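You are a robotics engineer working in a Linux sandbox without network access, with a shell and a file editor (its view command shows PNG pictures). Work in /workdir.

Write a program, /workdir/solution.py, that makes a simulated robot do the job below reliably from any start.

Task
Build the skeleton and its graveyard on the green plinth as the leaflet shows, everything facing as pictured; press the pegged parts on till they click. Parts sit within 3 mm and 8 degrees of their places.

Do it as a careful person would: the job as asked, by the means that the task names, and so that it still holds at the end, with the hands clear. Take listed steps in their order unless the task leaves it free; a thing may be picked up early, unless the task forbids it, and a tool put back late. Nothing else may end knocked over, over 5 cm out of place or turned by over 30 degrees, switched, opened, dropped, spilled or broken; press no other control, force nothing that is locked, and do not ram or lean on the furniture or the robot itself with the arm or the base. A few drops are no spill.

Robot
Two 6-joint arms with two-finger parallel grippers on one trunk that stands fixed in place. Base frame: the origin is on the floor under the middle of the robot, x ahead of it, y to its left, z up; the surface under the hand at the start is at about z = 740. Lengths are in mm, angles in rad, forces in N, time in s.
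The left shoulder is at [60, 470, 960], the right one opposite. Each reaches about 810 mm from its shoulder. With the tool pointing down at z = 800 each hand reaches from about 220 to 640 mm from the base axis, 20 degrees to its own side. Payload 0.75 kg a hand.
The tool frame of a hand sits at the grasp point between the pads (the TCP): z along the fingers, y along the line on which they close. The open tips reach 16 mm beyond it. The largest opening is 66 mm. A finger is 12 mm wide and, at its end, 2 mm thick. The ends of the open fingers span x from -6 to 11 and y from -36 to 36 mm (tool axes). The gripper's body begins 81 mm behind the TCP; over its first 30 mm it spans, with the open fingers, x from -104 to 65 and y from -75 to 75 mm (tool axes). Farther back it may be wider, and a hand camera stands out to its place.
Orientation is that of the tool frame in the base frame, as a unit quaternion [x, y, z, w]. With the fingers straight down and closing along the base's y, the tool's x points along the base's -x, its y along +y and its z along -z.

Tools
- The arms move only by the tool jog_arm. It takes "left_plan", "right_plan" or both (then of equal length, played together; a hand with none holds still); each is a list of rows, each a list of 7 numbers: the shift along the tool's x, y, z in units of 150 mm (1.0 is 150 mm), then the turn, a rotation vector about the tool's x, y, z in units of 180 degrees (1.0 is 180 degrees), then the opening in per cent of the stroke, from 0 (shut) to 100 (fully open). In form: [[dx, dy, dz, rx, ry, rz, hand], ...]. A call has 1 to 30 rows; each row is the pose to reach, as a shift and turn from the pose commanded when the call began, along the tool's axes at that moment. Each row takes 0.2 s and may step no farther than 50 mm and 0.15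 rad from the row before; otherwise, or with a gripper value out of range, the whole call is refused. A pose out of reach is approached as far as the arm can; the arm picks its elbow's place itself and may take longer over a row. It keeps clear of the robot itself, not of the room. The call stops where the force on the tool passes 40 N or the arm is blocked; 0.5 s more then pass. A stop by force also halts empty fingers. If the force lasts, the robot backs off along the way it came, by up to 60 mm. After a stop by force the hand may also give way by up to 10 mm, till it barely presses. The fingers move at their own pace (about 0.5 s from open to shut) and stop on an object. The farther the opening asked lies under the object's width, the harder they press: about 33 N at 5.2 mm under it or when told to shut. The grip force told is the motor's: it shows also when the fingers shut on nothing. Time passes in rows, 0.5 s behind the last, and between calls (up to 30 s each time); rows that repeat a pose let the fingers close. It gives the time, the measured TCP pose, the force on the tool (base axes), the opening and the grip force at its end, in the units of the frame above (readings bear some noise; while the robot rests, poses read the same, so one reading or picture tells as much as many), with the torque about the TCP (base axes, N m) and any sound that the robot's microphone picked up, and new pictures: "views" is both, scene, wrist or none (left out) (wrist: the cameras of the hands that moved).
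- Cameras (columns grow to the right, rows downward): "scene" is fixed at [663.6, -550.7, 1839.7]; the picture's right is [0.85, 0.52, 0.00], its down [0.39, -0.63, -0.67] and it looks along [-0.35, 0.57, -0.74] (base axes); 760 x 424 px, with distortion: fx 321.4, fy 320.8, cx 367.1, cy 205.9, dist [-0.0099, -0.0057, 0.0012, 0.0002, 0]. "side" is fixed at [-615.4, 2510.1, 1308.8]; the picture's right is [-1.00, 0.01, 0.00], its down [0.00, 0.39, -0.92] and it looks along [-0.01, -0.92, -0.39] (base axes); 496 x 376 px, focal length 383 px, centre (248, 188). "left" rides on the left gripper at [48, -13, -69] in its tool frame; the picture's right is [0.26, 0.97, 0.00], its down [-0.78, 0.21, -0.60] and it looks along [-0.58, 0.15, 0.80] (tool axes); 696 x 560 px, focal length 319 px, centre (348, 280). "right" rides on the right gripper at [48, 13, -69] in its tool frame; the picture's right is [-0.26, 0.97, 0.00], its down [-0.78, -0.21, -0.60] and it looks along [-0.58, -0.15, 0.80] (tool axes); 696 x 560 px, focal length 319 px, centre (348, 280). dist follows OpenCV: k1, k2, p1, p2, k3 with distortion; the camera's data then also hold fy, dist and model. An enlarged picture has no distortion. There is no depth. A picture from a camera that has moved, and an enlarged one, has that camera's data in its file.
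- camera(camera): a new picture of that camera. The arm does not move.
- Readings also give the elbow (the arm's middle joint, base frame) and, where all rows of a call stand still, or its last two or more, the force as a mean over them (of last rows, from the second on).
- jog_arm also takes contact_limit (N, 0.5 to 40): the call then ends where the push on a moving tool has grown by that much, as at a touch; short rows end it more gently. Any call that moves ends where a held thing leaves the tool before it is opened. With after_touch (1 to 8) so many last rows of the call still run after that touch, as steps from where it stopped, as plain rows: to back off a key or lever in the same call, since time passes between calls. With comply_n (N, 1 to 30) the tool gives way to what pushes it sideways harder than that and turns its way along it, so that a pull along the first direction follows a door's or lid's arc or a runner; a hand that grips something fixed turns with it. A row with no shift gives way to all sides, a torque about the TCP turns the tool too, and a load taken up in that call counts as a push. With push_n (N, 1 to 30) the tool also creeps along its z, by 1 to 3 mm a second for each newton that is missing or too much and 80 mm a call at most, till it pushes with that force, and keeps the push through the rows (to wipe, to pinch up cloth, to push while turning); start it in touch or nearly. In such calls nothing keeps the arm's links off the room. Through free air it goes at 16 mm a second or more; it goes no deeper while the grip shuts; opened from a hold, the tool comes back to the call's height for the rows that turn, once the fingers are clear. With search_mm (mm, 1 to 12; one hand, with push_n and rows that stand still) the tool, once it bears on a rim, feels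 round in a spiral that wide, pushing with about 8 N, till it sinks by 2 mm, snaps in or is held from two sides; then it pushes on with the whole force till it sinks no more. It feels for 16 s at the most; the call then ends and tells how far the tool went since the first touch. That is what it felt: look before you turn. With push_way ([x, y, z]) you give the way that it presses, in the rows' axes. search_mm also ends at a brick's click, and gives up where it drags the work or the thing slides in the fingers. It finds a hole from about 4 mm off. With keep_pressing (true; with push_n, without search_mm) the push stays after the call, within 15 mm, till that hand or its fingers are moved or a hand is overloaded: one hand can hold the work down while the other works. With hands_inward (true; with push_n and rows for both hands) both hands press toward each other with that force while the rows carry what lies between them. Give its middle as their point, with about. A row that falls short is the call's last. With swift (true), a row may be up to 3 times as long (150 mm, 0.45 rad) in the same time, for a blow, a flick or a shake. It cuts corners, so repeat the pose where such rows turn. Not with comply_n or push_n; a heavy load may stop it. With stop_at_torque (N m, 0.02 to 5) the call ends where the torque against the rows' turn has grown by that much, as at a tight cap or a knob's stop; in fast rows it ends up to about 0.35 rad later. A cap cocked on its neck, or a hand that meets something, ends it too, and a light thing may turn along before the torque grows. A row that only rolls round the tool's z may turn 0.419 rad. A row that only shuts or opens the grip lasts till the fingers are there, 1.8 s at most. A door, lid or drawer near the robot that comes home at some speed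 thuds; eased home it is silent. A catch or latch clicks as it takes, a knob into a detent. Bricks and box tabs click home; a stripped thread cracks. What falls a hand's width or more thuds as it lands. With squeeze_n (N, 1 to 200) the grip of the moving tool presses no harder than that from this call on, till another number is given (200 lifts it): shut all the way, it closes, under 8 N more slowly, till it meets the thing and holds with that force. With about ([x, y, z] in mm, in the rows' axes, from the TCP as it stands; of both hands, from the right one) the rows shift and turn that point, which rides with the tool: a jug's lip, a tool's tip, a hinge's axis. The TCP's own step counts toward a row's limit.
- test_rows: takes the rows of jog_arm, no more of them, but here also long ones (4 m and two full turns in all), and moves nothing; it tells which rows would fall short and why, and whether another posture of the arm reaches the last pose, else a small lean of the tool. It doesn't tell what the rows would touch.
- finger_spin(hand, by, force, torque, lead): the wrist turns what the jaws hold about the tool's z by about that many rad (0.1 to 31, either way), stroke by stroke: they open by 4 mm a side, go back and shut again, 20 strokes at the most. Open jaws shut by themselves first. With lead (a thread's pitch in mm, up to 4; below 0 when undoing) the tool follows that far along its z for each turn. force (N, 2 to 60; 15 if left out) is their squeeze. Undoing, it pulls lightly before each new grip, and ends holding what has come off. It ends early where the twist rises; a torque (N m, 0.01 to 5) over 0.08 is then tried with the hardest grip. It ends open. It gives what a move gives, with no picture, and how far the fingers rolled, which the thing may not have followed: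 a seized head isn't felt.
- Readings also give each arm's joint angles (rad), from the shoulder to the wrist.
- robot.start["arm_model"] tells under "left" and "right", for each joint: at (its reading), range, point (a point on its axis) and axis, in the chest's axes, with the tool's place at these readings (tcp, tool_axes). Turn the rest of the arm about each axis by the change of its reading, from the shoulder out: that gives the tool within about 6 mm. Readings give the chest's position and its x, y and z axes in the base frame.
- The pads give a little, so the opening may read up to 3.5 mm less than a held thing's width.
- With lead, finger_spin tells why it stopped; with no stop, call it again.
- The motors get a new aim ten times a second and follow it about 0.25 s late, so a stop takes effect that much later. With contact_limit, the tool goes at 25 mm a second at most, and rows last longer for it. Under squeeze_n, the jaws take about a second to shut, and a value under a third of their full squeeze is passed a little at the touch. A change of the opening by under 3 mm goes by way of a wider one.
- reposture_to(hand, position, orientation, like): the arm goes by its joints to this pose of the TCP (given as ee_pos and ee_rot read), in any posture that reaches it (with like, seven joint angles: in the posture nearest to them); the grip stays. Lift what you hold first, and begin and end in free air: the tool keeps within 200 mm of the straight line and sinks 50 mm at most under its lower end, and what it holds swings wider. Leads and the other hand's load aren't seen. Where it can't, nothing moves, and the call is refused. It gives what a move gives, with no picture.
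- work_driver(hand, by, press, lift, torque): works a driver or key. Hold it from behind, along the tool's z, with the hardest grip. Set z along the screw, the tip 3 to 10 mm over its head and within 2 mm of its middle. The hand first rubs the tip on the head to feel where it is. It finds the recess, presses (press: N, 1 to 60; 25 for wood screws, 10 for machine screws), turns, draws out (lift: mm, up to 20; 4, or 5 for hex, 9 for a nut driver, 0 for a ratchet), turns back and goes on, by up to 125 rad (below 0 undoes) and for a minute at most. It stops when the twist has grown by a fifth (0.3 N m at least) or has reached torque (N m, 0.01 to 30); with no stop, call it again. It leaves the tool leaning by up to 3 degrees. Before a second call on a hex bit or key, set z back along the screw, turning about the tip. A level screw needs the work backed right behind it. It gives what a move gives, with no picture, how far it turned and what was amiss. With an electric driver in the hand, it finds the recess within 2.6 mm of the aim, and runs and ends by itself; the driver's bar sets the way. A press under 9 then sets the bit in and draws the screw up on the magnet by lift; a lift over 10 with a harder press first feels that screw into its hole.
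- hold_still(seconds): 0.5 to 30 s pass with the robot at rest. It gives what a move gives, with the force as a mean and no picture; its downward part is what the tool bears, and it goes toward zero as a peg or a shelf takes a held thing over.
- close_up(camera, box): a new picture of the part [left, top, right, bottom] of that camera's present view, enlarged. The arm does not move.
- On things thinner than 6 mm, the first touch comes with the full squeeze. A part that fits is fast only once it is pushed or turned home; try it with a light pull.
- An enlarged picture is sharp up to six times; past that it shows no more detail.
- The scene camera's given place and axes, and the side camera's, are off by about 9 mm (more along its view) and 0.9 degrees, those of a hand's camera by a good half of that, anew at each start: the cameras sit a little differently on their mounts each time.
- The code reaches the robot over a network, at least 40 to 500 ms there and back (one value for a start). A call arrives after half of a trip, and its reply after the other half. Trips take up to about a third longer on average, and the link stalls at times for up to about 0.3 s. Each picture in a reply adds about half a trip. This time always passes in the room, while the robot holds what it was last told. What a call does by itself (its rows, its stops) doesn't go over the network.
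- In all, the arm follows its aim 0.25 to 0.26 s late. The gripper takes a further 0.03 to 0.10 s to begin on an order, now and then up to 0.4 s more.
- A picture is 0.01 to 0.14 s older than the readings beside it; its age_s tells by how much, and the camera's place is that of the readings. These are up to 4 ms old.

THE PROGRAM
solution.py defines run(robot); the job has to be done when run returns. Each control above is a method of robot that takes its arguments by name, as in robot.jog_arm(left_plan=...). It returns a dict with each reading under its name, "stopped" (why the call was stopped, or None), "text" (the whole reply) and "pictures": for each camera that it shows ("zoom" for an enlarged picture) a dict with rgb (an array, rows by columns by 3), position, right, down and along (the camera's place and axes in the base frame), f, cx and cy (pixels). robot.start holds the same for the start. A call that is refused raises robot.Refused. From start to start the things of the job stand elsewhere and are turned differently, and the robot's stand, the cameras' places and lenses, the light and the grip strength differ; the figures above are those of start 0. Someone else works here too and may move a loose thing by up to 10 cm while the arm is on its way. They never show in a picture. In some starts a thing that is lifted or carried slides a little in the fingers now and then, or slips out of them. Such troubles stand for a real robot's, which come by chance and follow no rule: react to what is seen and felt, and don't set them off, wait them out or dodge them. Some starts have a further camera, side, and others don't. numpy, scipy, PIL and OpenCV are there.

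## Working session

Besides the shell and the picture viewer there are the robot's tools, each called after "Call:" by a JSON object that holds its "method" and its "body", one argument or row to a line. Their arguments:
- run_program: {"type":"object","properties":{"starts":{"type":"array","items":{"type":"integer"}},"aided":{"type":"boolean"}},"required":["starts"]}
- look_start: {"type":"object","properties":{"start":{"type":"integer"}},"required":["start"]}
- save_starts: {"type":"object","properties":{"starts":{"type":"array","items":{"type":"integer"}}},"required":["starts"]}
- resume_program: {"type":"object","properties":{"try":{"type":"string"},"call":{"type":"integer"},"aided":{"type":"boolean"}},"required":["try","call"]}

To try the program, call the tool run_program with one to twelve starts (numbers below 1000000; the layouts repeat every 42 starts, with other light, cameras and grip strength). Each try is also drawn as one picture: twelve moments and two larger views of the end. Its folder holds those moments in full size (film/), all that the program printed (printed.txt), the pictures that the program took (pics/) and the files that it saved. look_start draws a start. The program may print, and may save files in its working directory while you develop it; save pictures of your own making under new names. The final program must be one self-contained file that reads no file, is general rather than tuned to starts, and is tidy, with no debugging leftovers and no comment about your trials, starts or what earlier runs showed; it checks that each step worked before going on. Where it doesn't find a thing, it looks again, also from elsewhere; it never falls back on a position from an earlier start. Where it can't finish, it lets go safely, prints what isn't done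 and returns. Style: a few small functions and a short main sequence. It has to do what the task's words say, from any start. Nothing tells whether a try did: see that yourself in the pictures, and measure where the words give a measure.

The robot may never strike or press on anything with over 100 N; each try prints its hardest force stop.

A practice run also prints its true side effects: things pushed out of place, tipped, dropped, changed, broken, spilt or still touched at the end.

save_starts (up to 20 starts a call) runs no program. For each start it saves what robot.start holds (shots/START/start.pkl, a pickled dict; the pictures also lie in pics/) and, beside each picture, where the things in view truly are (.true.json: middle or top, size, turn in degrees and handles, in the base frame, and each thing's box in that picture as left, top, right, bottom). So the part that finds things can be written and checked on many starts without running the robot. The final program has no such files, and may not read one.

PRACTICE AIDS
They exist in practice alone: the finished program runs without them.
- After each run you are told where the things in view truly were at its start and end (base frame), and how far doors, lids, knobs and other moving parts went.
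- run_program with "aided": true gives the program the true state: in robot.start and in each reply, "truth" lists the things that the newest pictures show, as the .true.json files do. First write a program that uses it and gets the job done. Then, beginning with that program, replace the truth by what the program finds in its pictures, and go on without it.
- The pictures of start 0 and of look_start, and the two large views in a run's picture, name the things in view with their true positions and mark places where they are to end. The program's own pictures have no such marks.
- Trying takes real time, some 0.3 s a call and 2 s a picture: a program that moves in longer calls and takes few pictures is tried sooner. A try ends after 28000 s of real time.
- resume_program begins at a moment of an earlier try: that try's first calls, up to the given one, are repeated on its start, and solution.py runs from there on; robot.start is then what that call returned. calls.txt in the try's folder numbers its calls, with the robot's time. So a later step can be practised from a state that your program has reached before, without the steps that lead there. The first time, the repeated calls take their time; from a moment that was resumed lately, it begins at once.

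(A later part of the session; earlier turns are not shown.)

View /tmp/m.png

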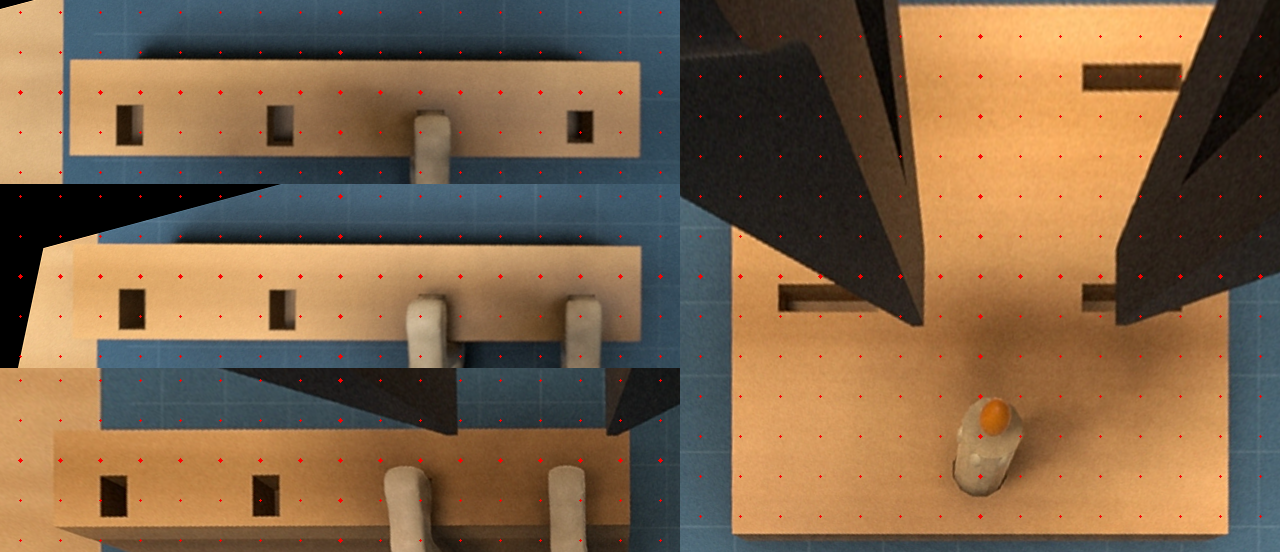

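```bash
cd /workdir; wc -l src/*.py; cat src/a_geo.py src/b_models.py
```

```text
  228 src/a_geo.py
   95 src/b_models.py
  156 src/c_vision.py
  344 src/d_arm.py
   99 src/e_survey.py
  131 src/f_plan.py
  155 src/g_find.py
  355 src/h_hands.py
   88 src/i_main.py
   14 src/y_dev.py
 1665 total
from copy import copy
from heapq import heappop, heappush
from itertools import chain, count, islice, product

import cv2
import numpy as np
from numpy import radians as rad
from numpy.linalg import inv, norm
from scipy.spatial import ConvexHull
from scipy.spatial.distance import cdist
from scipy.spatial.transform import Rotation

TABLE = 740.0
X, Y, Z = np.eye(3)


class Trouble(Exception):
    """A step did not go as planned."""


class Lost(Trouble):
    """A thing is not where it was thought to be."""


# ---------------------------------------------------------------- poses (4 x 4 matrices)

def pose(shift=(0, 0, 0), turn=(0, 0, 0)):
    T = np.eye(4)
    T[:3, :3] = cv2.Rodrigues(np.array(turn, float))[0]
    T[:3, 3] = shift
    return T


def flat(x, y, z, yaw=0.0):
    return pose((x, y, z), Z * yaw)


def twist(T):
    return np.r_[T[:3, 3], Rotation.from_matrix(T[:3, :3]).as_rotvec()]


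def nudged(T, step):
    return T @ pose(step[:3], step[3:6])


def apply(T, points):
    return np.asarray(points) @ T[:3, :3].T + T[:3, 3]


def unit(v):
    return v / norm(v, axis=-1, keepdims=True)


def heading(T):
    return np.arctan2(T[1, 0] - T[0, 1], T[0, 0] + T[1, 1])


def level(T):
    return flat(*T[:2, 3], TABLE, heading(T))


def raised(T, height):
    return pose(Z * height) @ T


DOWN = pose(turn=Y * np.pi)


# ---------------------------------------------------------------- shapes made of convex solids

def box(x, y, z0, z1, at=(0, 0)):
    corners = ((-1, -1), (1, -1), (1, 1), (-1, 1))
    return np.array([[at[0] + i * x / 2, at[1] + j * y / 2, z] for z in (z0, z1) for i, j in corners], float)


def ring(r, z, at=(0, 0), n=24):
    a = np.arange(n) * 2 * np.pi / n
    return np.c_[np.c_[np.cos(a), np.sin(a)] * r + at, np.full(n, z)]


def drum(r0, r1, z0, z1, at=(0, 0), n=24):
    return np.r_[ring(r0, z0, at, n), ring(r1, z1, at, n)]


def disc(radii, z, edge):
    """A round or oval disc with a rounded edge."""
    return np.concatenate([ring(np.array(radii) - edge * (1 - np.cos(a)), z + edge * np.sin(a), n=28)
                           for a in rad([-80, -40, 0, 40, 80])])


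def peg(width, z0, z1, at=(0, 0), bevel=1.4):
    return np.r_[box(width, width, z0, z1 - bevel, at), box(width - 2 * bevel, width - 2 * bevel, z1, z1, at)]


def tab(x, y, depth):
    return np.r_[box(x, y, 1 - depth, 1), rim(x - 2, y - 2, -depth)]


def block(x, y, z0, z1, at=(0, 0), r=2.0):
    """A box with rounded upright edges."""
    return np.concatenate([drum(r, r, z0, z1, corner[:2], 12) for corner in rim(x - 2 * r, y - 2 * r, 0, at)])


def ball(centre, radii, lean=0.0):
    n = int(np.clip(40 * np.max(radii) ** 0.7, 40, 320))
    k = np.arange(n) + 0.5
    z = 1 - 2 * k / n
    s = np.sqrt(1 - z * z)
    sphere = np.c_[s * np.cos(2.39996 * k), s * np.sin(2.39996 * k), z] * (1 + 2 / n)
    return apply(pose(centre, Y * rad(lean)), sphere * radii)


def rod(a, b, r, r1=None):
    return np.r_[ball(a, r), ball(b, r1 or r)]


def bone(*joints):
    """A piece of a flat-sided bone round the circles (x, z, radius)."""
    return np.concatenate([ball((x, 0, z), r) for x, z, r in joints]).clip([-99, -4, -99], [99, 4, 99])


def plate(half, thickness, at=(0, 0)):
    """A flat solid from the right half of its outline in x and z."""
    return np.array([[at[0] + s * x, at[1] + t * thickness / 2, z] for x, z in half for s in (-1, 1) for t in (-1, 1)])


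def spun(solid, count):
    return [apply(pose(turn=Z * 2 * np.pi * k / count), solid) for k in range(count)]


def mirrored(*solids):
    return [V * [s, 1, 1] for V in solids for s in (1, -1)]


def rim(x, y, z, at=(0, 0)):
    return box(x, y, z, z, at)[:4]


class Shape:
    """Convex solids, and the rims of holes in their tops, with points sampled along all edges."""

    def __init__(self, solids, rims=(), step=1.5):
        self.solids, self.rims, self.planes, edges = solids, rims, [], []
        self.corners = np.concatenate([*solids, *rims])
        first = 0
        for k, V in enumerate(solids):
            hull = ConvexHull(V)
            faces = hull.equations
            self.planes.append(faces[np.unique(faces.round(5), axis=0, return_index=True)[1]])
            for f, (ends, beside) in enumerate(zip(hull.simplices + first, hull.neighbors)):
                edges += [[ends[i - 1], ends[i - 2], k, *faces[f, :3], *faces[g, :3]] for i, g in enumerate(beside)
                          if g > f and faces[f, :3] @ faces[g, :3] < 0.99999]
            first += len(V)
        for loop in rims:
            out = unit(np.cross(loop, np.roll(loop, -1, axis=0)).sum(0))
            edges += [[first + i, first + (i + 1) % len(loop), -1, *out, *out] for i in range(len(loop))]
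            first += len(loop)
        edges = np.array(edges)
        start, end = self.corners[edges[:, :2].astype(int).T]
        length = norm(end - start, axis=1)
        count = np.ceil(length / step).astype(int)
        i = np.repeat(np.arange(len(count)), count)
        along = np.concatenate([(np.arange(n) + 0.5) / n for n in count])[:, None]
        self.idx, self.t = edges[i, :2].astype(int), along  # DEV
        self.points, self.tangents = start[i] + along * (end - start)[i], unit(end - start)[i]
        self.lengths, self.owner, self.sides = (length / count)[i], edges[i, 2], edges[i, 3:].reshape(-1, 2, 3)
        self.sharp = (self.sides.prod(1).sum(1) < 0.72) | (self.owner < 0)
        self.some = self.points[np.searchsorted(np.cumsum(self.lengths), np.linspace(0, self.lengths.sum(), 250, endpoint=False))]
        self.low, self.high = self.corners.min(0), self.corners.max(0)
        self.middle, self.radius = (self.low + self.high) / 2, norm(self.high - self.low) / 2
        self.bounds = [((V.min(0) + V.max(0)) / 2, norm(np.ptp(V, axis=0)) / 2) for V in solids]

    def hides(self, points, eye, margin=-0.05, owner=-1):
        """Which of the points the shape hides from the eye."""
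        hidden, rays = np.zeros(len(points), bool), eye - points
        ways = unit(rays)
        for k, (faces, (centre, radius)) in enumerate(zip(self.planes, self.bounds)):
            to = centre - points
            near = (to * to).sum(1) - (to * ways).sum(1) ** 2 < (radius + margin + 1) ** 2
            i = np.flatnonzero(near & ~hidden & (owner != k))
            rate = rays[i] @ faces[:, :3].T + 1e-9
            t = (margin - points[i] @ faces[:, :3].T - faces[:, 3]) / rate
            hidden[i] = np.where(rate < 0, t, 0).max(1, initial=0) < np.where(rate > 0, t, 1).min(1, initial=1)
        return hidden

    def visible(self, eye):
        """The edge points that show from the eye, and how clearly: soft outlines before the shape itself are faint."""
        facing = np.einsum('nsk,nk->ns', self.sides, eye - self.points) > 0
        i = np.flatnonzero((facing[:, 0] != facing[:, 1]) | (facing[:, 0] & self.sharp))
        i = i[~self.hides(self.points[i], eye, owner=self.owner[i])]
        faint = ~self.sharp[i] & self.hides(self.points[i], 2 * self.points[i] - eye, owner=self.owner[i])
        return i, np.where(faint, 0.3, 1)

    def distance(self, points):
        """About how far the points lie outside the shape."""
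        return np.min([(points @ faces[:, :3].T + faces[:, 3]).max(1) for faces in self.planes], axis=0)


class Thing:
    """A shape at a pose in the base frame."""

    def __init__(self, shape, T):
        self.shape, self.T = shape, T

    @property
    def middle(self):
        return apply(self.T, self.shape.middle)

    @property
    def corners(self):
        return apply(self.T, self.shape.corners)


def joined(things, T):
    """The things as one shape, in the frame T."""
    solids, rims = ([apply(inv(T) @ thing.T, V) for thing in things for V in getattr(thing.shape, kind)] for kind in ('solids', 'rims'))
    return Shape(solids, rims, step=2.5)


def gap(points, things, limit=30.0):
    """How near the points come to any of the things, if nearer than the limit."""
    low, high, least = points.min(0), points.max(0), limit
    for thing in things:
        if norm(thing.middle - thing.middle.clip(low, high)) < thing.shape.radius + limit:
            local = apply(inv(thing.T), points)
            near = local[((local > thing.shape.low - limit) & (local < thing.shape.high + limit)).all(1)]
            least = thing.shape.distance(near).min(initial=least)
    return least


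# ---------------------------------------------------------------- the kit

TOMB = 53.3
TAB = tab(23.4, 5.4, 9)
SHAPES = dict(
    plinth=Shape([np.r_[box(190, 114, 0, 13), box(174, 130, 0, 13)], box(71.4, 49, 13, 17.2, (0, 19)), box(65.7, 44.9, 16, 43, (0, 19)),
                  box(68.1, 46.1, 43, TOMB, (0, 19)), peg(10, TOMB, 61.2, (0, 26)), peg(8, 13, 20.7, (-66, -6))],
                 [*mirrored(rim(24.2, 6.2, 13, (66, 42)), rim(24.2, 6.2, 13, (66, -52)), rim(6.2, 10.2, TOMB, (15, 5))),
                  ring(6.4, 13, (66, -6))], step=2.5),
    tray=Shape([box(130, 126, 0, 12)], step=3),
    rack=Shape([box(25, 145, 0, 40)], step=3),
    gravestone=Shape([plate([(19, 0), (19, 38.4), (16.1, 45.8), (7.7, 52)], 8), peg(5.3, 52, 58), TAB]),
    cross=Shape([box(30, 8, 0, 6.4), box(10.7, 8, 6.4, 63), box(38, 8, 38.8, 49.3),
                 apply(pose((0, 0, 44), X * np.pi / 2), drum(12, 12, -2.5, 2.5)), TAB]),
    fence=Shape([box(48, 6, 0, 5), box(48, 6, 22, 26), TAB,
                 *[plate([(2, 5), (2, 31), (0.2, 36)], 6, (x, 0)) for x in range(-20, 21, 10)]]),
    candle=Shape([drum(6, 6, -9, 32.2), ball((0, 0, 38.4), (2.9, 2.9, 6.4))]),
    hat=Shape([drum(18.8, 18.8, 0, 2.3), drum(12.2, 13.4, 2.3, 26), drum(12.8, 12.8, 2.3, 8.2)]),
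    leg=Shape([bone((0, 5.4, 5.5)), bone((2, 5.5, 4.4), (34, 9, 3.8)), bone((34.4, 9.4, 5.3)), bone((37.6, 4.5, 4.9)),
               bone((36.3, 4, 3.8), (40.4, -30, 3.3)), bone((40.5, -30.1, 4.3)), bone((41, -35.7, 4.4), (55.5, -36.8, 3.6)),
               tab(9.8, 5.7, 9.3)]),
    arm=Shape([bone((0, 5.9, 5.4)), bone((2, 5.8, 4.4), (11.9, 4.3, 4.3)), bone((13, 3.9, 5)), bone((12.9, 3, 3.8), (16.6, -30, 3.2)),
               bone((16.3, -30, 4.4)), bone((16, -29.9, 3.6), (42, -21.4, 2.8)), bone((42.6, -21.1, 4.3)), tab(7.9, 5.7, 10.6),
               *[bone((43.5, -20.5, 1.5), (x, z, 1.5)) for x, z in ((46, -11.4), (52.8, -14.3), (54.7, -18.7), (53.8, -23.1))]]),
    backbone=Shape([*[ball((0, 0, 3.6 + k * 7.6), (9.8, 9.8, 4.1)).clip([-99, -99, 0], [99, 99, 29.5]) for k in range(4)],
                    peg(8.1, 29, 36), drum(6.9, 6.9, 1, 28)]),
    pelvis=Shape([block(20, 18.3, 0, 17, r=3), peg(8, 17, 24),
                  *mirrored(ball((18.4, 0, 16.4), (7.8, 4.9, 10.8)), np.r_[ball((17.1, 0, 8.6), 3.6), ball((7.9, 0, 5.1), (4, 7.8, 4.8))])]),
    ribcage=Shape([drum(9.5, 9.5, 0, 44), peg(8.1, 44, 51), *mirrored(box(14.9, 14.9, 28.3, 41.7, (34, 0))),
                   *[rod((0, s * 11, 40.1), (u * 23.8, 0, 39.2), 3.1) for s in (1, -1) for u in (1, -1)],
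                   *spun(rod((0, 12.8, 12.2), (0, 12, 38.3), 3.2), 2), disc((19.4, 14), 13.9, 2), disc((22.8, 16.3), 20.4, 2),
                   disc((23.4, 16.5), 28, 2), disc((20.6, 14.6), 33.1, 2)], mirrored(rim(6.7, 8.6, 41.7, (34, 0)))),
    skull=Shape([drum(9.5, 9.5, 0, 25), ball((0, 0.3, 40.7), (19.7, 24.5, 19.7)).clip(None, 59.4),
                 np.r_[drum(4.6, 4.6, 59, 63.8, n=12), ring(3.3, 65.1, n=12)], drum(9, 9, 3.9, 13.8, (0, -17.1)),
                 ball((0, -13, 23.9), (14.8, 11, 11.1)),
                 *mirrored(rod((13.6, -18.3, 36.8), (2.2, -22.4, 35.4), 2.8), rod((15, -18.9, 23.5), (15.8, -2.1, 23.8), 2.6),
                           rod((12.7, -5.1, 20), (12.4, -7, 4.1), 2.4), rod((12.4, -7, 4.1), (2.7, -21.5, 3.7), 2.4))]),
    raven=Shape([drum(8, 8, 0, 6.8), ball((-1.1, 0, 16.6), (13.3, 7.7, 6.9), 45), ball((-6.9, 0, 28.9), 5.5),
                 rod((-11.9, 0, 28.8), (-18.9, 0, 28.3), 2, 0.4), rod((6.2, 0, 12.2), (15.6, 0, 9.1), 4.2, 2.1)]),
    pumpkin=Shape([*spun(ball((7.3, 0, 11), (9.5, 9.4, 11.1)), 8), drum(2.3, 2, 22, 29),
                   *mirrored(plate([(3.2, 13.2), (0.1, 18.2)], 8, (5.4, -12.2))), plate([(9, 8.8), (5.4, 5.4)], 8, (0, -12.3))]))
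PLINTH = SHAPES['plinth']
TRAY, RACK = SHAPES['tray'], SHAPES['rack']  # DEV

FORWARD = -np.pi / 2
STEPS = [  # the part, what it goes on, and its seat there
    ('fence', 'plinth', flat(-66, -52, 13)), ('fence', 'plinth', flat(66, -52, 13)), ('cross', 'plinth', flat(66, 42, 13)),
    ('gravestone', 'plinth', flat(-66, 42, 13)), ('candle', 'plinth', flat(66, -6, 13)), ('pumpkin', 'plinth', flat(-66, -6, 13)),
    ('raven', 'gravestone', flat(0, 0, 52)), ('pelvis', 'plinth', flat(0, 26, TOMB)), ('leg', 'plinth', flat(-15, 5, TOMB, FORWARD)),
    ('leg', 'plinth', flat(15, 5, TOMB, FORWARD)), ('backbone', 'pelvis', flat(0, 0, 17)), ('ribcage', 'backbone', flat(0, 0, 29)),
    ('arm', 'ribcage', flat(-34, 0, 41.7, FORWARD)), ('arm', 'ribcage', flat(34, 0, 41.7, FORWARD)),
    ('skull', 'ribcage', flat(0, 0, 44)), ('hat', 'skull', flat(0, 0, 59.4))]
PACKED = dict(  # what stands in the tray and hangs on the rack
    tray=[('gravestone', flat(50, 38, 12, FORWARD)), ('cross', flat(50, -38, 12, FORWARD)), ('candle', flat(-48, 0, 12)),
          *[('fence', flat(-5.5, y, 12, FORWARD)) for y in (38, -38)]],
    rack=[*[('arm', flat(-7.5, y, 40.8, np.pi) @ pose(turn=Y * rad(4))) for y in (-57, -19)],
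          *[('leg', flat(-7.9, y, 40, np.pi)) for y in (19, 57)]])
PEGGED = ('pumpkin', 'raven', 'pelvis', 'backbone', 'ribcage', 'skull', 'hat')  # these stand about loose, and click on
ALIKE = dict(fence=2, cross=2, candle=12, pelvis=2, backbone=4, ribcage=2, hat=12)  # turns that look the same
ENTRY = dict(fence=9, cross=9, gravestone=9, candle=9.5, pumpkin=7.5, raven=6, pelvis=8, leg=9.3, backbone=7, ribcage=7, arm=10.5,
             skull=7, hat=6)  # how far a part slides into its seat


class Part(Thing):
    """A thing of the kit; while it sits on a base, it goes where that goes."""

    def __init__(self, name, place=None, base=None):
        self.name, self.shape, self.place, self.base = name, SHAPES[name], place, base

    def __repr__(self):
        return self.name

    @property
    def T(self):
        return self.base.T @ self.place if self.base else self.place

    @property
    def stack(self):
        """The part and all that bears it."""
        return [self, *self.base.stack] if self.base else [self]

    def put(self, place, base=None):
        self.place, self.base = place, base

    def alike(self, T):
        count = ALIKE.get(self.name, 1)
        return [T @ pose(turn=Z * 2 * np.pi * k / count) for k in range(count)]

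    def turned(self, T):
        """The pose T turned about the upright, in steps that are fine enough for a search."""
        span = 2 * np.pi / ALIKE.get(self.name, 1)
        count = int(np.ceil(span * np.clip(self.shape.radius / 4, 5, 12))) if span > 1 else 1
        return [flat(*T[:3, 3], yaw) @ pose(-T[:3, 3]) @ T for yaw in span * (np.arange(count) - count // 2) / count]
```

```bash
cd /workdir; cat src/c_vision.py src/d_arm.py
```

```text
# ---------------------------------------------------------------- pictures

def camera_pose(picture):
    T = pose(picture['position'])
    T[:3, :3] = Rotation.from_matrix(np.c_[picture['right'], picture['down'], picture['along']]).as_matrix()
    return T


class View:
    """A picture, the camera's pose in the base frame, and the pixels that the fingers leave free."""

    def __init__(self, picture, camera):
        self.rgb, self.camera = picture['rgb'], camera
        self.f, self.centre = picture['f'], np.array([picture['cx'], picture['cy']]) - 0.5
        self.image = cv2.GaussianBlur(np.sqrt(self.rgb.astype('f') / 255 + 0.01), (0, 0), 0.7)
        self.free = np.zeros(self.rgb.shape[:2], np.uint8)
        self.free[3:-3, 3:-3] = 1
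        self.maps = {}

    def project(self, points):
        """Pixels of points given in the camera's frame."""
        return self.centre + self.f * points[..., :2] / np.maximum(points[..., 2:], 1)

    def pixel(self, points):
        return self.project(apply(inv(self.camera), points))

    def ground(self, pixels, z):
        """Where the rays through the pixels meet the height z."""
        rays = np.c_[(np.reshape(pixels, (-1, 2)) - self.centre) / self.f, np.ones(np.size(pixels) // 2)]
        rays = rays @ self.camera[:3, :3].T
        return self.camera[:3, 3] + rays * (z - self.camera[2, 3]) / np.minimum(rays[:, 2:], -0.01)

    def at(self, table, pixels, *more):
        u, v = np.moveaxis(np.clip(np.rint(pixels), 0, np.array(self.free.shape[::-1]) - 1).astype(int), -1, 0)
        return table[(v, u, *more)]

    def mask(self, solids, T, margin=0):
        """The pixels that the solids (at T in the camera's frame) cover."""
        mask = np.zeros_like(self.free)
        for V in solids:
            border = cv2.convexHull(np.int32(self.project(apply(T, V))))
            cv2.fillConvexPoly(mask, border, 1)
            cv2.polylines(mask, [border], True, 1, 2 * margin + 1)
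        return mask > 0

    def covered(self, things, margin=0):
        return np.any([self.mask(t.shape.solids, inv(self.camera) @ t.T, margin) for t in things], axis=0)

    def edge_map(self, spread):
        """For 8 directions, how surely an edge of that direction lies within the spread of each pixel."""
        if spread not in self.maps:
            dx, dy = (cv2.Sobel(self.image, -1, i, 1 - i, scale=1 / 8) for i in (1, 0))
            xx, xy, yy = (dx * dx).sum(2), (dx * dy).sum(2), (dy * dy).sum(2)
            strength, angle, layers = (xx + yy) / (xx + yy + 0.015 ** 2), np.arctan2(2 * xy, xx - yy), []
            for k in range(8):
                layer = strength * np.maximum(np.cos(angle - k * np.pi / 4), 0) ** 2
                layer = cv2.GaussianBlur(cv2.dilate(layer, np.ones((spread, spread))), (0, 0), spread / 2)
                layers.append(np.where(self.free, layer, 0.2))
            self.maps[spread] = np.dstack(layers)
        return self.maps[spread]

    def nearest_edges(self, pixels, normals, reach):
        """The likeliest edge along each normal: its distance and how clear it is."""
        steps, rows = np.arange(-reach - 2, reach + 3), np.arange(len(pixels))
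        line = pixels[:, None] + normals[:, None] * steps[:, None]
        aside = (normals[:, ::-1] * [1, -1])[:, None]
        colours = sum(cv2.remap(self.image, (line + k * aside).astype('f'), None, cv2.INTER_LINEAR,
                                borderMode=cv2.BORDER_REPLICATE) for k in (-1.5, 0, 1.5))
        slope = norm(colours[:, 2:] - colours[:, :-2], axis=2) / 6
        mid = slope[:, 1:-1]
        peaks = (mid >= slope[:, :-2]) & (mid >= slope[:, 2:]) & (self.at(self.free, line[:, 2:-2]) > 0)
        j = (peaks * mid / (mid + 0.03) * np.exp(-(steps[2:-2] / reach) ** 2)).argmax(1)
        a, b, c = slope[rows, j], slope[rows, j + 1], slope[rows, j + 2]
        distance = steps[j + 2] + np.clip((a - c) / 2 / np.minimum(a - 2 * b + c, -1e-9), -0.5, 0.5)
        return distance, peaks[rows, j] * b * b / (b * b + 0.012 ** 2)


class Fit:
    """A shape's pose in the base frame, the length of its edges in view (mm), and the share of them found (score)."""

    def __init__(self, T, score=0.0, length=0.0, information=None):
        self.T, self.score, self.length, self.information = T, score, length, information
        self.evidence = length * (score - 0.3) if length else -np.inf

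    def noise(self, view, floor):
        """The covariance of the pose, with what the shape's own errors add, mostly along the line of sight."""
        ray = np.r_[apply(inv(self.T), view.camera[:3, 3]), 0, 0, 0]
        return inv(self.information + np.eye(6) * 1e-4) + np.diag(np.square(floor)) + np.outer(ray, ray) * 0.012 ** 2


def outline(view, shape, T, others=()):
    """The visible edge points of the shape at T: index, pixel, normal in the picture and length in pixels."""
    eye, seen = view.camera[:3, 3], inv(view.camera) @ T
    i, weight = shape.visible(apply(inv(T), eye))
    way = unit(apply(T, shape.middle) - eye)
    for other in others:
        if norm(np.cross(other.middle - eye, way)) < other.shape.radius + shape.radius:
            shown = ~other.shape.hides(apply(inv(other.T) @ T, shape.points[i]), apply(inv(other.T), eye), 0.5)
            i, weight = i[shown], weight[shown]
    pixels = view.project(apply(seen, shape.points[i]))
    way = view.project(apply(seen, shape.points[i] + shape.tangents[i] * shape.lengths[i, None] / 10)) - pixels + 1e-9
    return i, pixels, unit(way)[:, ::-1] * [1, -1], weight * np.minimum(10 * norm(way, axis=1), 6)


def refine(view, shape, T, spread, others=(), reaches=(8, 5, 3, 3), prior=None):
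    """Moves the shape till its edges lie on those in the picture; spread says how firmly the prior holds it."""
    prior = T if prior is None else prior
    hold = np.diag(np.array(spread, float) ** -2) if np.ndim(spread) == 1 else spread
    for reach in reaches:
        i, pixels, normals, length = outline(view, shape, T, others)
        free = view.at(view.free, pixels) > 0
        if free.sum() < 8:
            return Fit(T)
        points, pixels, normals, length = shape.points[i[free]], pixels[free], normals[free], length[free]
        distance, clear = view.nearest_edges(pixels, normals, reach)
        edges = pixels + normals * distance[:, None]
        for scale in np.maximum(0.6, reach * np.array([0.5, 0.3, 0.2, 0.15])):
            seen = inv(view.camera) @ T
            P = apply(seen, points)
            miss = ((edges - view.project(P)) * normals).sum(1)
            pull = view.f / P[:, 2:] * np.c_[normals, -(normals * P[:, :2]).sum(1) / P[:, 2]] @ seen[:3, :3]
            J = np.c_[pull, np.cross(points, pull)]
            weight = clear * length / 30 / (scale + miss ** 2 / scale) ** 2
            information = J.T @ (J * weight[:, None])
            step = np.linalg.solve(information + hold, J.T @ (weight * miss) - hold @ twist(inv(prior) @ T))
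            T = nudged(T, step)
    fit = Fit(T, np.average(clear / (1 + miss ** 2), weights=length), length @ P[:, 2] / view.f, information)
    fit.dev = dict(i=i[free], tgt=edges, n=normals, w=clear * length / 6, e=miss)  # DEV
    return fit


def grid(radius, step, axes=(X, Y)):
    line = np.arange(-round(radius / step), round(radius / step) + 1) * step
    return np.stack(np.meshgrid(*[line] * len(axes)), -1).reshape(-1, len(axes)) @ np.array(axes)


def search(view, shape, guesses, radius, spread, others=(), axes=(X, Y), keep=4, blur=3):
    """Tries each guessed pose at all shifts within the radius, refines the best few and ranks them."""
    edges, ranked = view.edge_map(blur), []
    shifts = grid(radius, blur * norm(guesses[0][:3, 3] - view.camera[:3, 3]) / view.f, axes)
    for T in guesses:
        i, _, normals, length = outline(view, shape, T, others)
        if len(i):
            some = np.searchsorted(np.cumsum(length), np.linspace(0, length.sum(), 90, endpoint=False))
            way = np.rint(np.arctan2(normals[some, 1], normals[some, 0]) * 8 / np.pi).astype(int) % 8
            scores = view.at(edges, view.pixel(apply(T, shape.points[i[some]]) + shifts[:, None]), way).mean(1)
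            for _ in range(-(-keep // len(guesses))):
                best = shifts[scores.argmax()]
                ranked.append(((scores.max() - 0.2) * length.sum(), pose(best) @ T))
                scores[norm(shifts - best, axis=1) < radius / 3] = 0
    ranked.sort(key=lambda item: -item[0])
    reaches = (3 * blur, 2 * blur, 4, 3, 3)
    fits = [refine(view, shape, T, spread, others, reaches) for _, T in ranked[:keep]]
    return sorted(fits, key=lambda fit: -fit.evidence) or [Fit(guesses[0])]


# ---------------------------------------------------------------- the arms

UPPER_ARM, FOREARM, HAND = 305.9, 300.0, 199.7
SHOULDER = {'left': np.array([60, 470, 960.0]), 'right': np.array([60, -470, 960.0])}
FLANGE = pose(X * HAND, Y * np.pi / 2)
STIFFNESS = np.array([43, 265, 227, 10.4, 37.1, 10.4]) * 1000  # N mm / rad
DEAD_BAND = rad([0.29, 0.78, 0.5, 0.15, 0.12, 0.35])
SAG = rad([0, -1.15, -0.58, 0, 0.1, 0])
LEAST_MOVE = np.array([0.6, 1.2, 1.5, 2, 1, 3]) / 1000
OPEN = 66.0
PAD = np.array([3, 0, 9.0])


def joint_frames(side, q):
    steps = zip((SHOULDER[side], 0 * X, UPPER_ARM * X, FOREARM * X, 0 * X, 0 * X), (Z, Y, Y, X, Y, X), q)
    T, frames = np.eye(4), []
    for shift, axis, angle in steps:
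        T = T @ pose(shift, axis * angle)
        frames.append((T[:3, 3], T[:3, :3] @ axis))
    return frames, T @ FLANGE


def forward(side, q):
    return joint_frames(side, q)[1]


def joints(side, T):
    """The joint angles for a tool pose, elbow up; beyond reach, those of the stretched arm."""
    d = T[:3, 3] - HAND * T[:3, 2] - SHOULDER[side]
    span, waist, rise = norm(d), np.arctan2(d[1], d[0]), np.arctan2(d[2], norm(d[:2]))
    up = rise + np.arccos(min(1, (span ** 2 + UPPER_ARM ** 2 - FOREARM ** 2) / (2 * span * UPPER_ARM)))
    fore = rise - np.arccos(min(1, (span ** 2 - UPPER_ARM ** 2 + FOREARM ** 2) / (2 * span * FOREARM)))
    M = (pose(turn=Y * fore) @ pose(turn=-Z * waist) @ T @ inv(FLANGE))[:3, :3]
    return np.array([waist, -up, up - fore, np.arctan2(M[1, 0], -M[2, 0]), np.arccos(np.clip(M[0, 0], -1, 1)),
                     np.arctan2(M[0, 1], M[0, 2])])


def stride(side, a, b, shift, turn):
    """How many steps of that size the tool needs between two postures."""
    poses = [forward(side, a + (b - a) * s) for s in np.linspace(0, 1, 2 if abs(b - a).max() < 0.2 else 9)]
    steps = np.array([twist(inv(P) @ Q) for P, Q in zip(poses, poses[1:])])
    return len(steps) * max(norm(steps[:, :3], axis=1).max() / shift, norm(steps[:, 3:], axis=1).max() / turn)


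def eased(steps):
    """Shares of a way of so many steps that start and end gently."""
    share = np.cumsum([0.5] + [1.0] * int(np.ceil(steps - 1)) + [0.5, 0.25, 0.1])
    return share / share[-1]


class Filter:
    """A Kalman filter whose state starts at zero."""

    def __init__(self, spread):
        self.x, self.P = np.zeros(len(spread)), np.diag(np.square(spread))

    def update(self, miss, noise, gate=40):
        """Corrects the state so that miss(state) gets small; refuses what does not fit the rest."""
        x = self.x
        for _ in range(3):
            r = miss(x)
            H = np.array([(miss(x + 1e-5 * e) - r) / 1e-5 for e in np.eye(len(x))]).T
            r = r + H @ (self.x - x)
            S = H @ self.P @ H.T + noise
            gain = self.P @ H.T @ inv(S)
            x = self.x - gain @ r
        self.surprise = r @ inv(S) @ r
        if self.surprise < gate:
            self.x, self.P = x, self.P - gain @ S @ gain.T
        return self.surprise < gate


class Calibration(Filter):
    """The joints' errors, the cameras' mounts, and the place of the plinth that serves as a gauge."""

    def __init__(self):
        arm = np.r_[rad([2, 2, 2, 3, 3, 3]), rad([1, 0.5, 0.5, 0.7, 0.7, 0.3]), rad([0.7, 0.5]), [4] * 3, [0.008] * 3]
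        super().__init__(np.r_[arm, arm, 0, 0, 0])
        self.first = {'left': 0, 'right': 20}

    def errors(self, side, q, x=None):
        """True joint angles less those read: offsets, errors of scale, and sag."""
        e = (self.x if x is None else x)[self.first[side]:]
        middle = np.array([-0.8 * np.sign(SHOULDER[side][1]), -0.9, 1.2, 0, 1.3, 0])
        reach = np.cos(q[1]) + np.cos(q[1] + q[2]) - 1.5
        return e[:6] + e[6:12] * (q - middle) + np.r_[0, e[12:14] * reach, 0, 0, 0]

    def mount(self, side, x=None):
        e = (self.x if x is None else x)[self.first[side] + 14:]
        return pose(e[:3], e[3:6])

    def camera(self, side, q, nominal, x=None):
        return forward(side, q + self.errors(side, q, x)) @ self.mount(side, x) @ nominal

    def plinth(self, x=None):
        e = (self.x if x is None else x)[40:]
        return flat(e[0], e[1], TABLE, e[2])

    def expect_plinth(self, T):
        self.x[40:], self.P[40:, 40:] = (T[0, 3], T[1, 3], heading(T)), np.diag([40, 40, 0.2]) ** 2


def finger_solids(width):
    blade = np.array([[x, y, z] for z, xs, ys in ((16, (-2.0, 7.9), (0, 1.1)), (-38, (-22.7, 17.8), (5.85, 27.6)))
                      for x in xs for y in ys])
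    root = np.r_[blade[4:], [[-29, 8, -58], [-29, 31, -58]], ring(11, 7, (20, -54))[:, [0, 2, 1]],
                 ring(11, 31, (20, -54))[:, [0, 2, 1]]]
    return [(V + Y * width / 2) * [1, s, 1] for V in (blade, root) for s in (1, -1)]


BODY = [box(169, 156, -160, -81, (-19.5, 0)), box(46, 70, -81, -52, (52, 0)), box(70, 70, -235, -160)]
BODY_POINTS = np.r_[Shape(BODY, step=25).points, grid(72, 24) + [-19.5, 0, -81], [[52, 0, -52]]]
FINGER_POINTS = Shape(finger_solids(0)[::2], step=5).points


def hand_points(width):
    """Points all over the fingers and the body of the hand, in the tool's frame."""
    finger = FINGER_POINTS + Y * width / 2
    return np.r_[finger, finger * [1, -1, 1], BODY_POINTS]


def hand(T, width):
    return Thing(Shape(finger_solids(width) + BODY, step=50), T)


def links(side, T):
    """Points round the upper arm, and round the forearm, at this tool pose."""
    frames = joint_frames(side, joints(side, T))[0]
    return [(np.linspace(frames[k][0], frames[k + 1][0], 8)[:, None] + box(64, 64, -32, 32)).reshape(-1, 3) for k in (1, 2)]


def slack(side, T):
    """How far the nearest joint stays from its limit at this tool pose."""
    q = joints(side, T)
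    return min(q[2] - 0.35, q[1] + 1.95, 2 * (-0.15 - q[1]), 1.6 - abs(q[3]), q[4] - 0.25, 2.2 - q[4], 3.05 - abs(q[5]))


class Arm:
    """One arm with its hand and camera. To the part that it holds it is the base."""
    stack = []

    def __init__(self, robot, side, table):
        self.robot, self.side, self.table, self.calibration = robot, side, table, table.calibration
        self.outward = np.sign(SHOULDER[side][1])
        self.home = flat(330, 400 * self.outward, 1030) @ DOWN
        self.read(robot.start)
        self.command, self.bias, self.band, self.unsure = self.q + SAG, SAG, DEAD_BAND, True
        self.opening, self.held, self.grasp, self.clicked = OPEN, None, None, False
        self.nominal = inv(forward(side, self.q)) @ camera_pose(robot.start['pictures'][side])
        self.blank = View(robot.start['pictures'][side], None)

    def read(self, reply):
        T = pose(reply[self.side + '_ee_pos'])
        T[:3, :3] = Rotation.from_quat(reply[self.side + '_ee_rot']).as_matrix()
        self.reply, self.q = reply, joints(self.side, T)
        self.width, self.force = reply[self.side + '_width'], np.array(reply[self.side + '_contact_force'])

    @property
    def tool(self):
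        """Where the tool truly is."""
        return self.truly(self.q)

    T = tool

    @property
    def points(self):
        """The hand and what it holds, in the tool's frame."""
        points = hand_points(self.opening or self.width)
        return np.r_[points, apply(self.held.place, self.held.shape.some)] if self.held else points

    @property
    def emptied(self):
        """Whether the fingers have shut where there should be a part between them."""
        return self.held and self.width < self.grasp.width / 2 - 1

    @property
    def other(self):
        return self.table.arms[self is self.table.arms[0]]

    def limb(self, T):
        """Points on the arm, the hand and its load at this tool pose."""
        return np.concatenate([apply(T, self.points), *links(self.side, T)])

    def body(self, T):
        """The arm and the hand at this tool pose, as things."""
        return [hand(T, (self.opening or self.width) + 4), Thing(Shape(links(self.side, T), step=200), np.eye(4))]

    def truly(self, q):
        return forward(self.side, q + self.calibration.errors(self.side, q))

    def aim(self, T):
        """The joint readings at which the tool truly is at T."""
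        q = joints(self.side, T)
        return q - self.calibration.errors(self.side, q - self.calibration.errors(self.side, q))

    def rows(self, commands):
        back, steps = inv(forward(self.side, self.command)), [np.zeros(6)]
        for q in commands:
            step = twist(back @ forward(self.side, q))
            if norm(step[3:] - steps[-1][3:]) > np.pi:
                step[3:] -= 2 * np.pi * unit(step[3:])
            steps.append(step)
        return {self.side + '_plan': [[*(step / np.repeat([150, np.pi], 3)).tolist(), 100 * self.opening / OPEN]
                                      for step in steps[1:]]}

    def allows(self, path):
        """Whether the robot would let the arm go through these joint readings."""
        some = np.linspace(0, len(path) - 1, min(len(path), 30)).round().astype(int)
        text = self.robot.test_rows(**self.rows([path[i] + SAG for i in some]))['text']
        if 'would fall short' in text: log('   refused', text.split('(')[1][:70])  # DEV
        return 'would fall short' not in text

    def play(self, commands, **options):
        """Plays joint commands as rows."""
        commands = [a + (b - a) * s for a, b in zip([self.command] + commands, commands)
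                    for s in np.linspace(0, 1, max(1, int(np.ceil(stride(self.side, a, b, 47, 0.14)))) + 1)[1:]]
        for k in range(0, len(commands), 30):
            self.read(self.robot.jog_arm(**self.rows(commands[k:k + 30]), **options))
            self.command = commands[k:k + 30][-1]
            self.clicked |= 'snap' in self.reply['text']
            if 'heard' in self.reply['text']: log('    ', said(self.reply).split(']', 1)[-1])  # DEV
            if self.reply['stopped'] or 'out of reach' in self.reply['text']:
                log('STOP', self.reply['stopped'], self.q, self.force, said(self.reply))
                self.command, self.bias, self.unsure = self.q + (0 if self.reply['stopped'] else SAG), SAG, True
                raise Trouble(self.reply['stopped'] or 'the arm could not get there')
            if self.emptied:
                raise Trouble(f'the {self.held.name} slipped out')

    def settle(self):
        """After a stop the commanded pose is not known; this sets it anew, in free air."""
        T = forward(self.side, self.q + SAG)
        self.read(self.robot.reposture_to(hand=self.side, position=T[:3, 3].tolist(),
                                          orientation=Rotation.from_matrix(T[:3, :3]).as_quat().tolist()))
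        self.command, self.bias, self.unsure = joints(self.side, T), SAG, False

    def follow(self, path, free=True):
        """Goes through joint readings, leading each moving joint by its friction; in free air it learns the sag."""
        steps = np.diff([self.q, *path], axis=0)
        moving, lead, commands = abs(steps).sum(0) > LEAST_MOVE, np.zeros(6), []
        for q, step in zip(path, steps):
            lead = np.where(moving & (abs(step) > 1e-4), np.sign(step), lead)
            commands.append(q + self.bias + lead * self.band)
        self.play([np.where(moving, q, self.command) for q in commands + commands[-1:] * 2 + [path[-1] + self.bias]])
        if free:
            short = moving * (path[-1] - self.q)
            self.bias = (self.bias + 0.35 * short).clip(SAG - 0.025, SAG + 0.025)
            self.band = (self.band + 0.2 * short * lead).clip(0.7 * DEAD_BAND, 1.3 * DEAD_BAND)
            if abs(path[-1] - self.q).max() > 0.05:
                log('HELD BACK', path[-1] - self.q, said(self.reply))
                raise Trouble('something held the arm back')

    def levers(self, point):
        """How a point in the hand moves with each joint."""
        return np.transpose([np.cross(axis, point - origin) for origin, axis in joint_frames(self.side, self.q)[0]])

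    def nudge(self, point, shift, which, free=True):
        """Shifts a point in the hand a little by as few joints as will do, since each sticks and slips."""
        step = np.zeros(6)
        step[which] = np.linalg.solve(self.levers(point)[:len(which), which], shift[:len(which)])
        self.follow([self.q + step * s for s in eased(norm(shift) / 2.5)[:-1]] + [self.q + step], free)

    def ramp(self, command):
        self.play([self.command + (command - self.command) * s for s in (0.3, 0.55, 0.75, 0.9, 1, 1)])

    def push(self, point, force):
        """Leads the springy joints by as much as exerts that force at the point."""
        lead = force @ self.levers(point) / STIFFNESS
        self.ramp(self.q + self.bias + lead + self.band * np.tanh(2 * lead / self.band))

    def line(self, start, end, pace):
        """Joint readings on the straight way between two tool poses."""
        turn = twist(inv(start) @ end)[3:]
        shift = end[:3, 3] - start[:3, 3]
        steps = eased(max(norm(shift) / pace, norm(turn) / min(0.1, pace / 100)))
        return [self.aim(pose(shift * s) @ start @ pose(turn=turn * s)) for s in steps]

    def move(self, T, within=None, pace=30.0, at=PAD, free=True):
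        """Goes straight to T, and corrects till the point at (in the tool's frame) is within so many mm."""
        self.follow(self.line(self.tool, T, pace), free)
        for _ in range(4):
            if within and norm(apply(self.tool, at) - apply(T, at)) > within:
                self.follow([self.aim(T)])

    def above(self, T, floor):
        """T raised till the hand and its load are above the floor, and drawn in as far as the reach asks."""
        T = raised(T, max(0, floor - apply(T, self.points)[:, 2].min()))
        while joints(self.side, T)[2] < 0.4:
            T = pose(2 * unit((SHOULDER[self.side] - T[:3, 3] + HAND * T[:3, 2]) * [1, 1, 0])) @ T
        return T

    def routes(self, T):
        """Joint readings that go up, across clear of all things, and down to T, clear of the other arm; the lowest first."""
        start, things, other = self.tool, self.table.others(self.held) + self.table.leaflets, self.other.body(self.other.tool)
        berth = min(25, gap(self.limb(start), other) - 3, gap(self.limb(T), other) - 3)
        for floor in TABLE + np.arange(110, 350, 20):
            up, over = self.above(start, floor), self.above(T, floor)
            a, b = self.aim(up), self.aim(over)
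            across = [a + (b - a) * s for s in eased(stride(self.side, a, b, 40, 0.12))]
            swept = np.concatenate([apply(self.truly(q), self.points) for q in across])
            if swept[:, 2].min() > TABLE + 95 and gap(swept, things, 16) > 15:
                rise, sink = (self.line(P, Q, 25) if abs(P - Q).max() > 0.1 else [] for P, Q in ((start, up), (over, T)))
                if gap(np.concatenate([self.limb(self.truly(q)) for q in rise + across + sink]), other) > max(5, berth):
                    yield rise + across + sink

    def way(self, T, margin=0):
        """A route to T that the robot allows, with a margin toward itself, if there is one."""
        end = self.aim(pose(-(X + Z) * margin) @ T)
        return next((route for route in islice(self.routes(T), 0, 5, 2) if self.allows(route + [end])), None)

    def travel(self, T):
        if self.unsure:
            self.follow(self.line(self.tool, self.above(self.tool, TABLE + 120), 20), free=False)
            self.settle()
        path = self.way(T)
        if not path:
            raise Trouble('there is no free way for the arm')
        self.follow(path)

    def grip(self, opening, **options):
        self.opening = opening
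        self.play([self.command] * 3, **options)

    @property
    def sight(self):
        """The camera's present view, without a picture."""
        view = copy(self.blank)
        view.camera = self.calibration.camera(self.side, self.q, self.nominal)
        return view

    def look(self, box=None):
        if box is None:
            picture = self.robot.camera(camera=self.side)['pictures'][self.side]
        else:
            picture = self.robot.close_up(camera=self.side, box=[int(b) for b in box])['pictures']['zoom']
        return self.view(picture)

    def view(self, picture):
        q = joints(self.side, camera_pose(picture) @ inv(self.nominal))
        view = View(picture, self.calibration.camera(self.side, q, self.nominal))
        view.q = q
        view.free[view.mask(finger_solids(self.width), inv(self.calibration.mount(self.side) @ self.nominal), 4)] = 0
        return view
```

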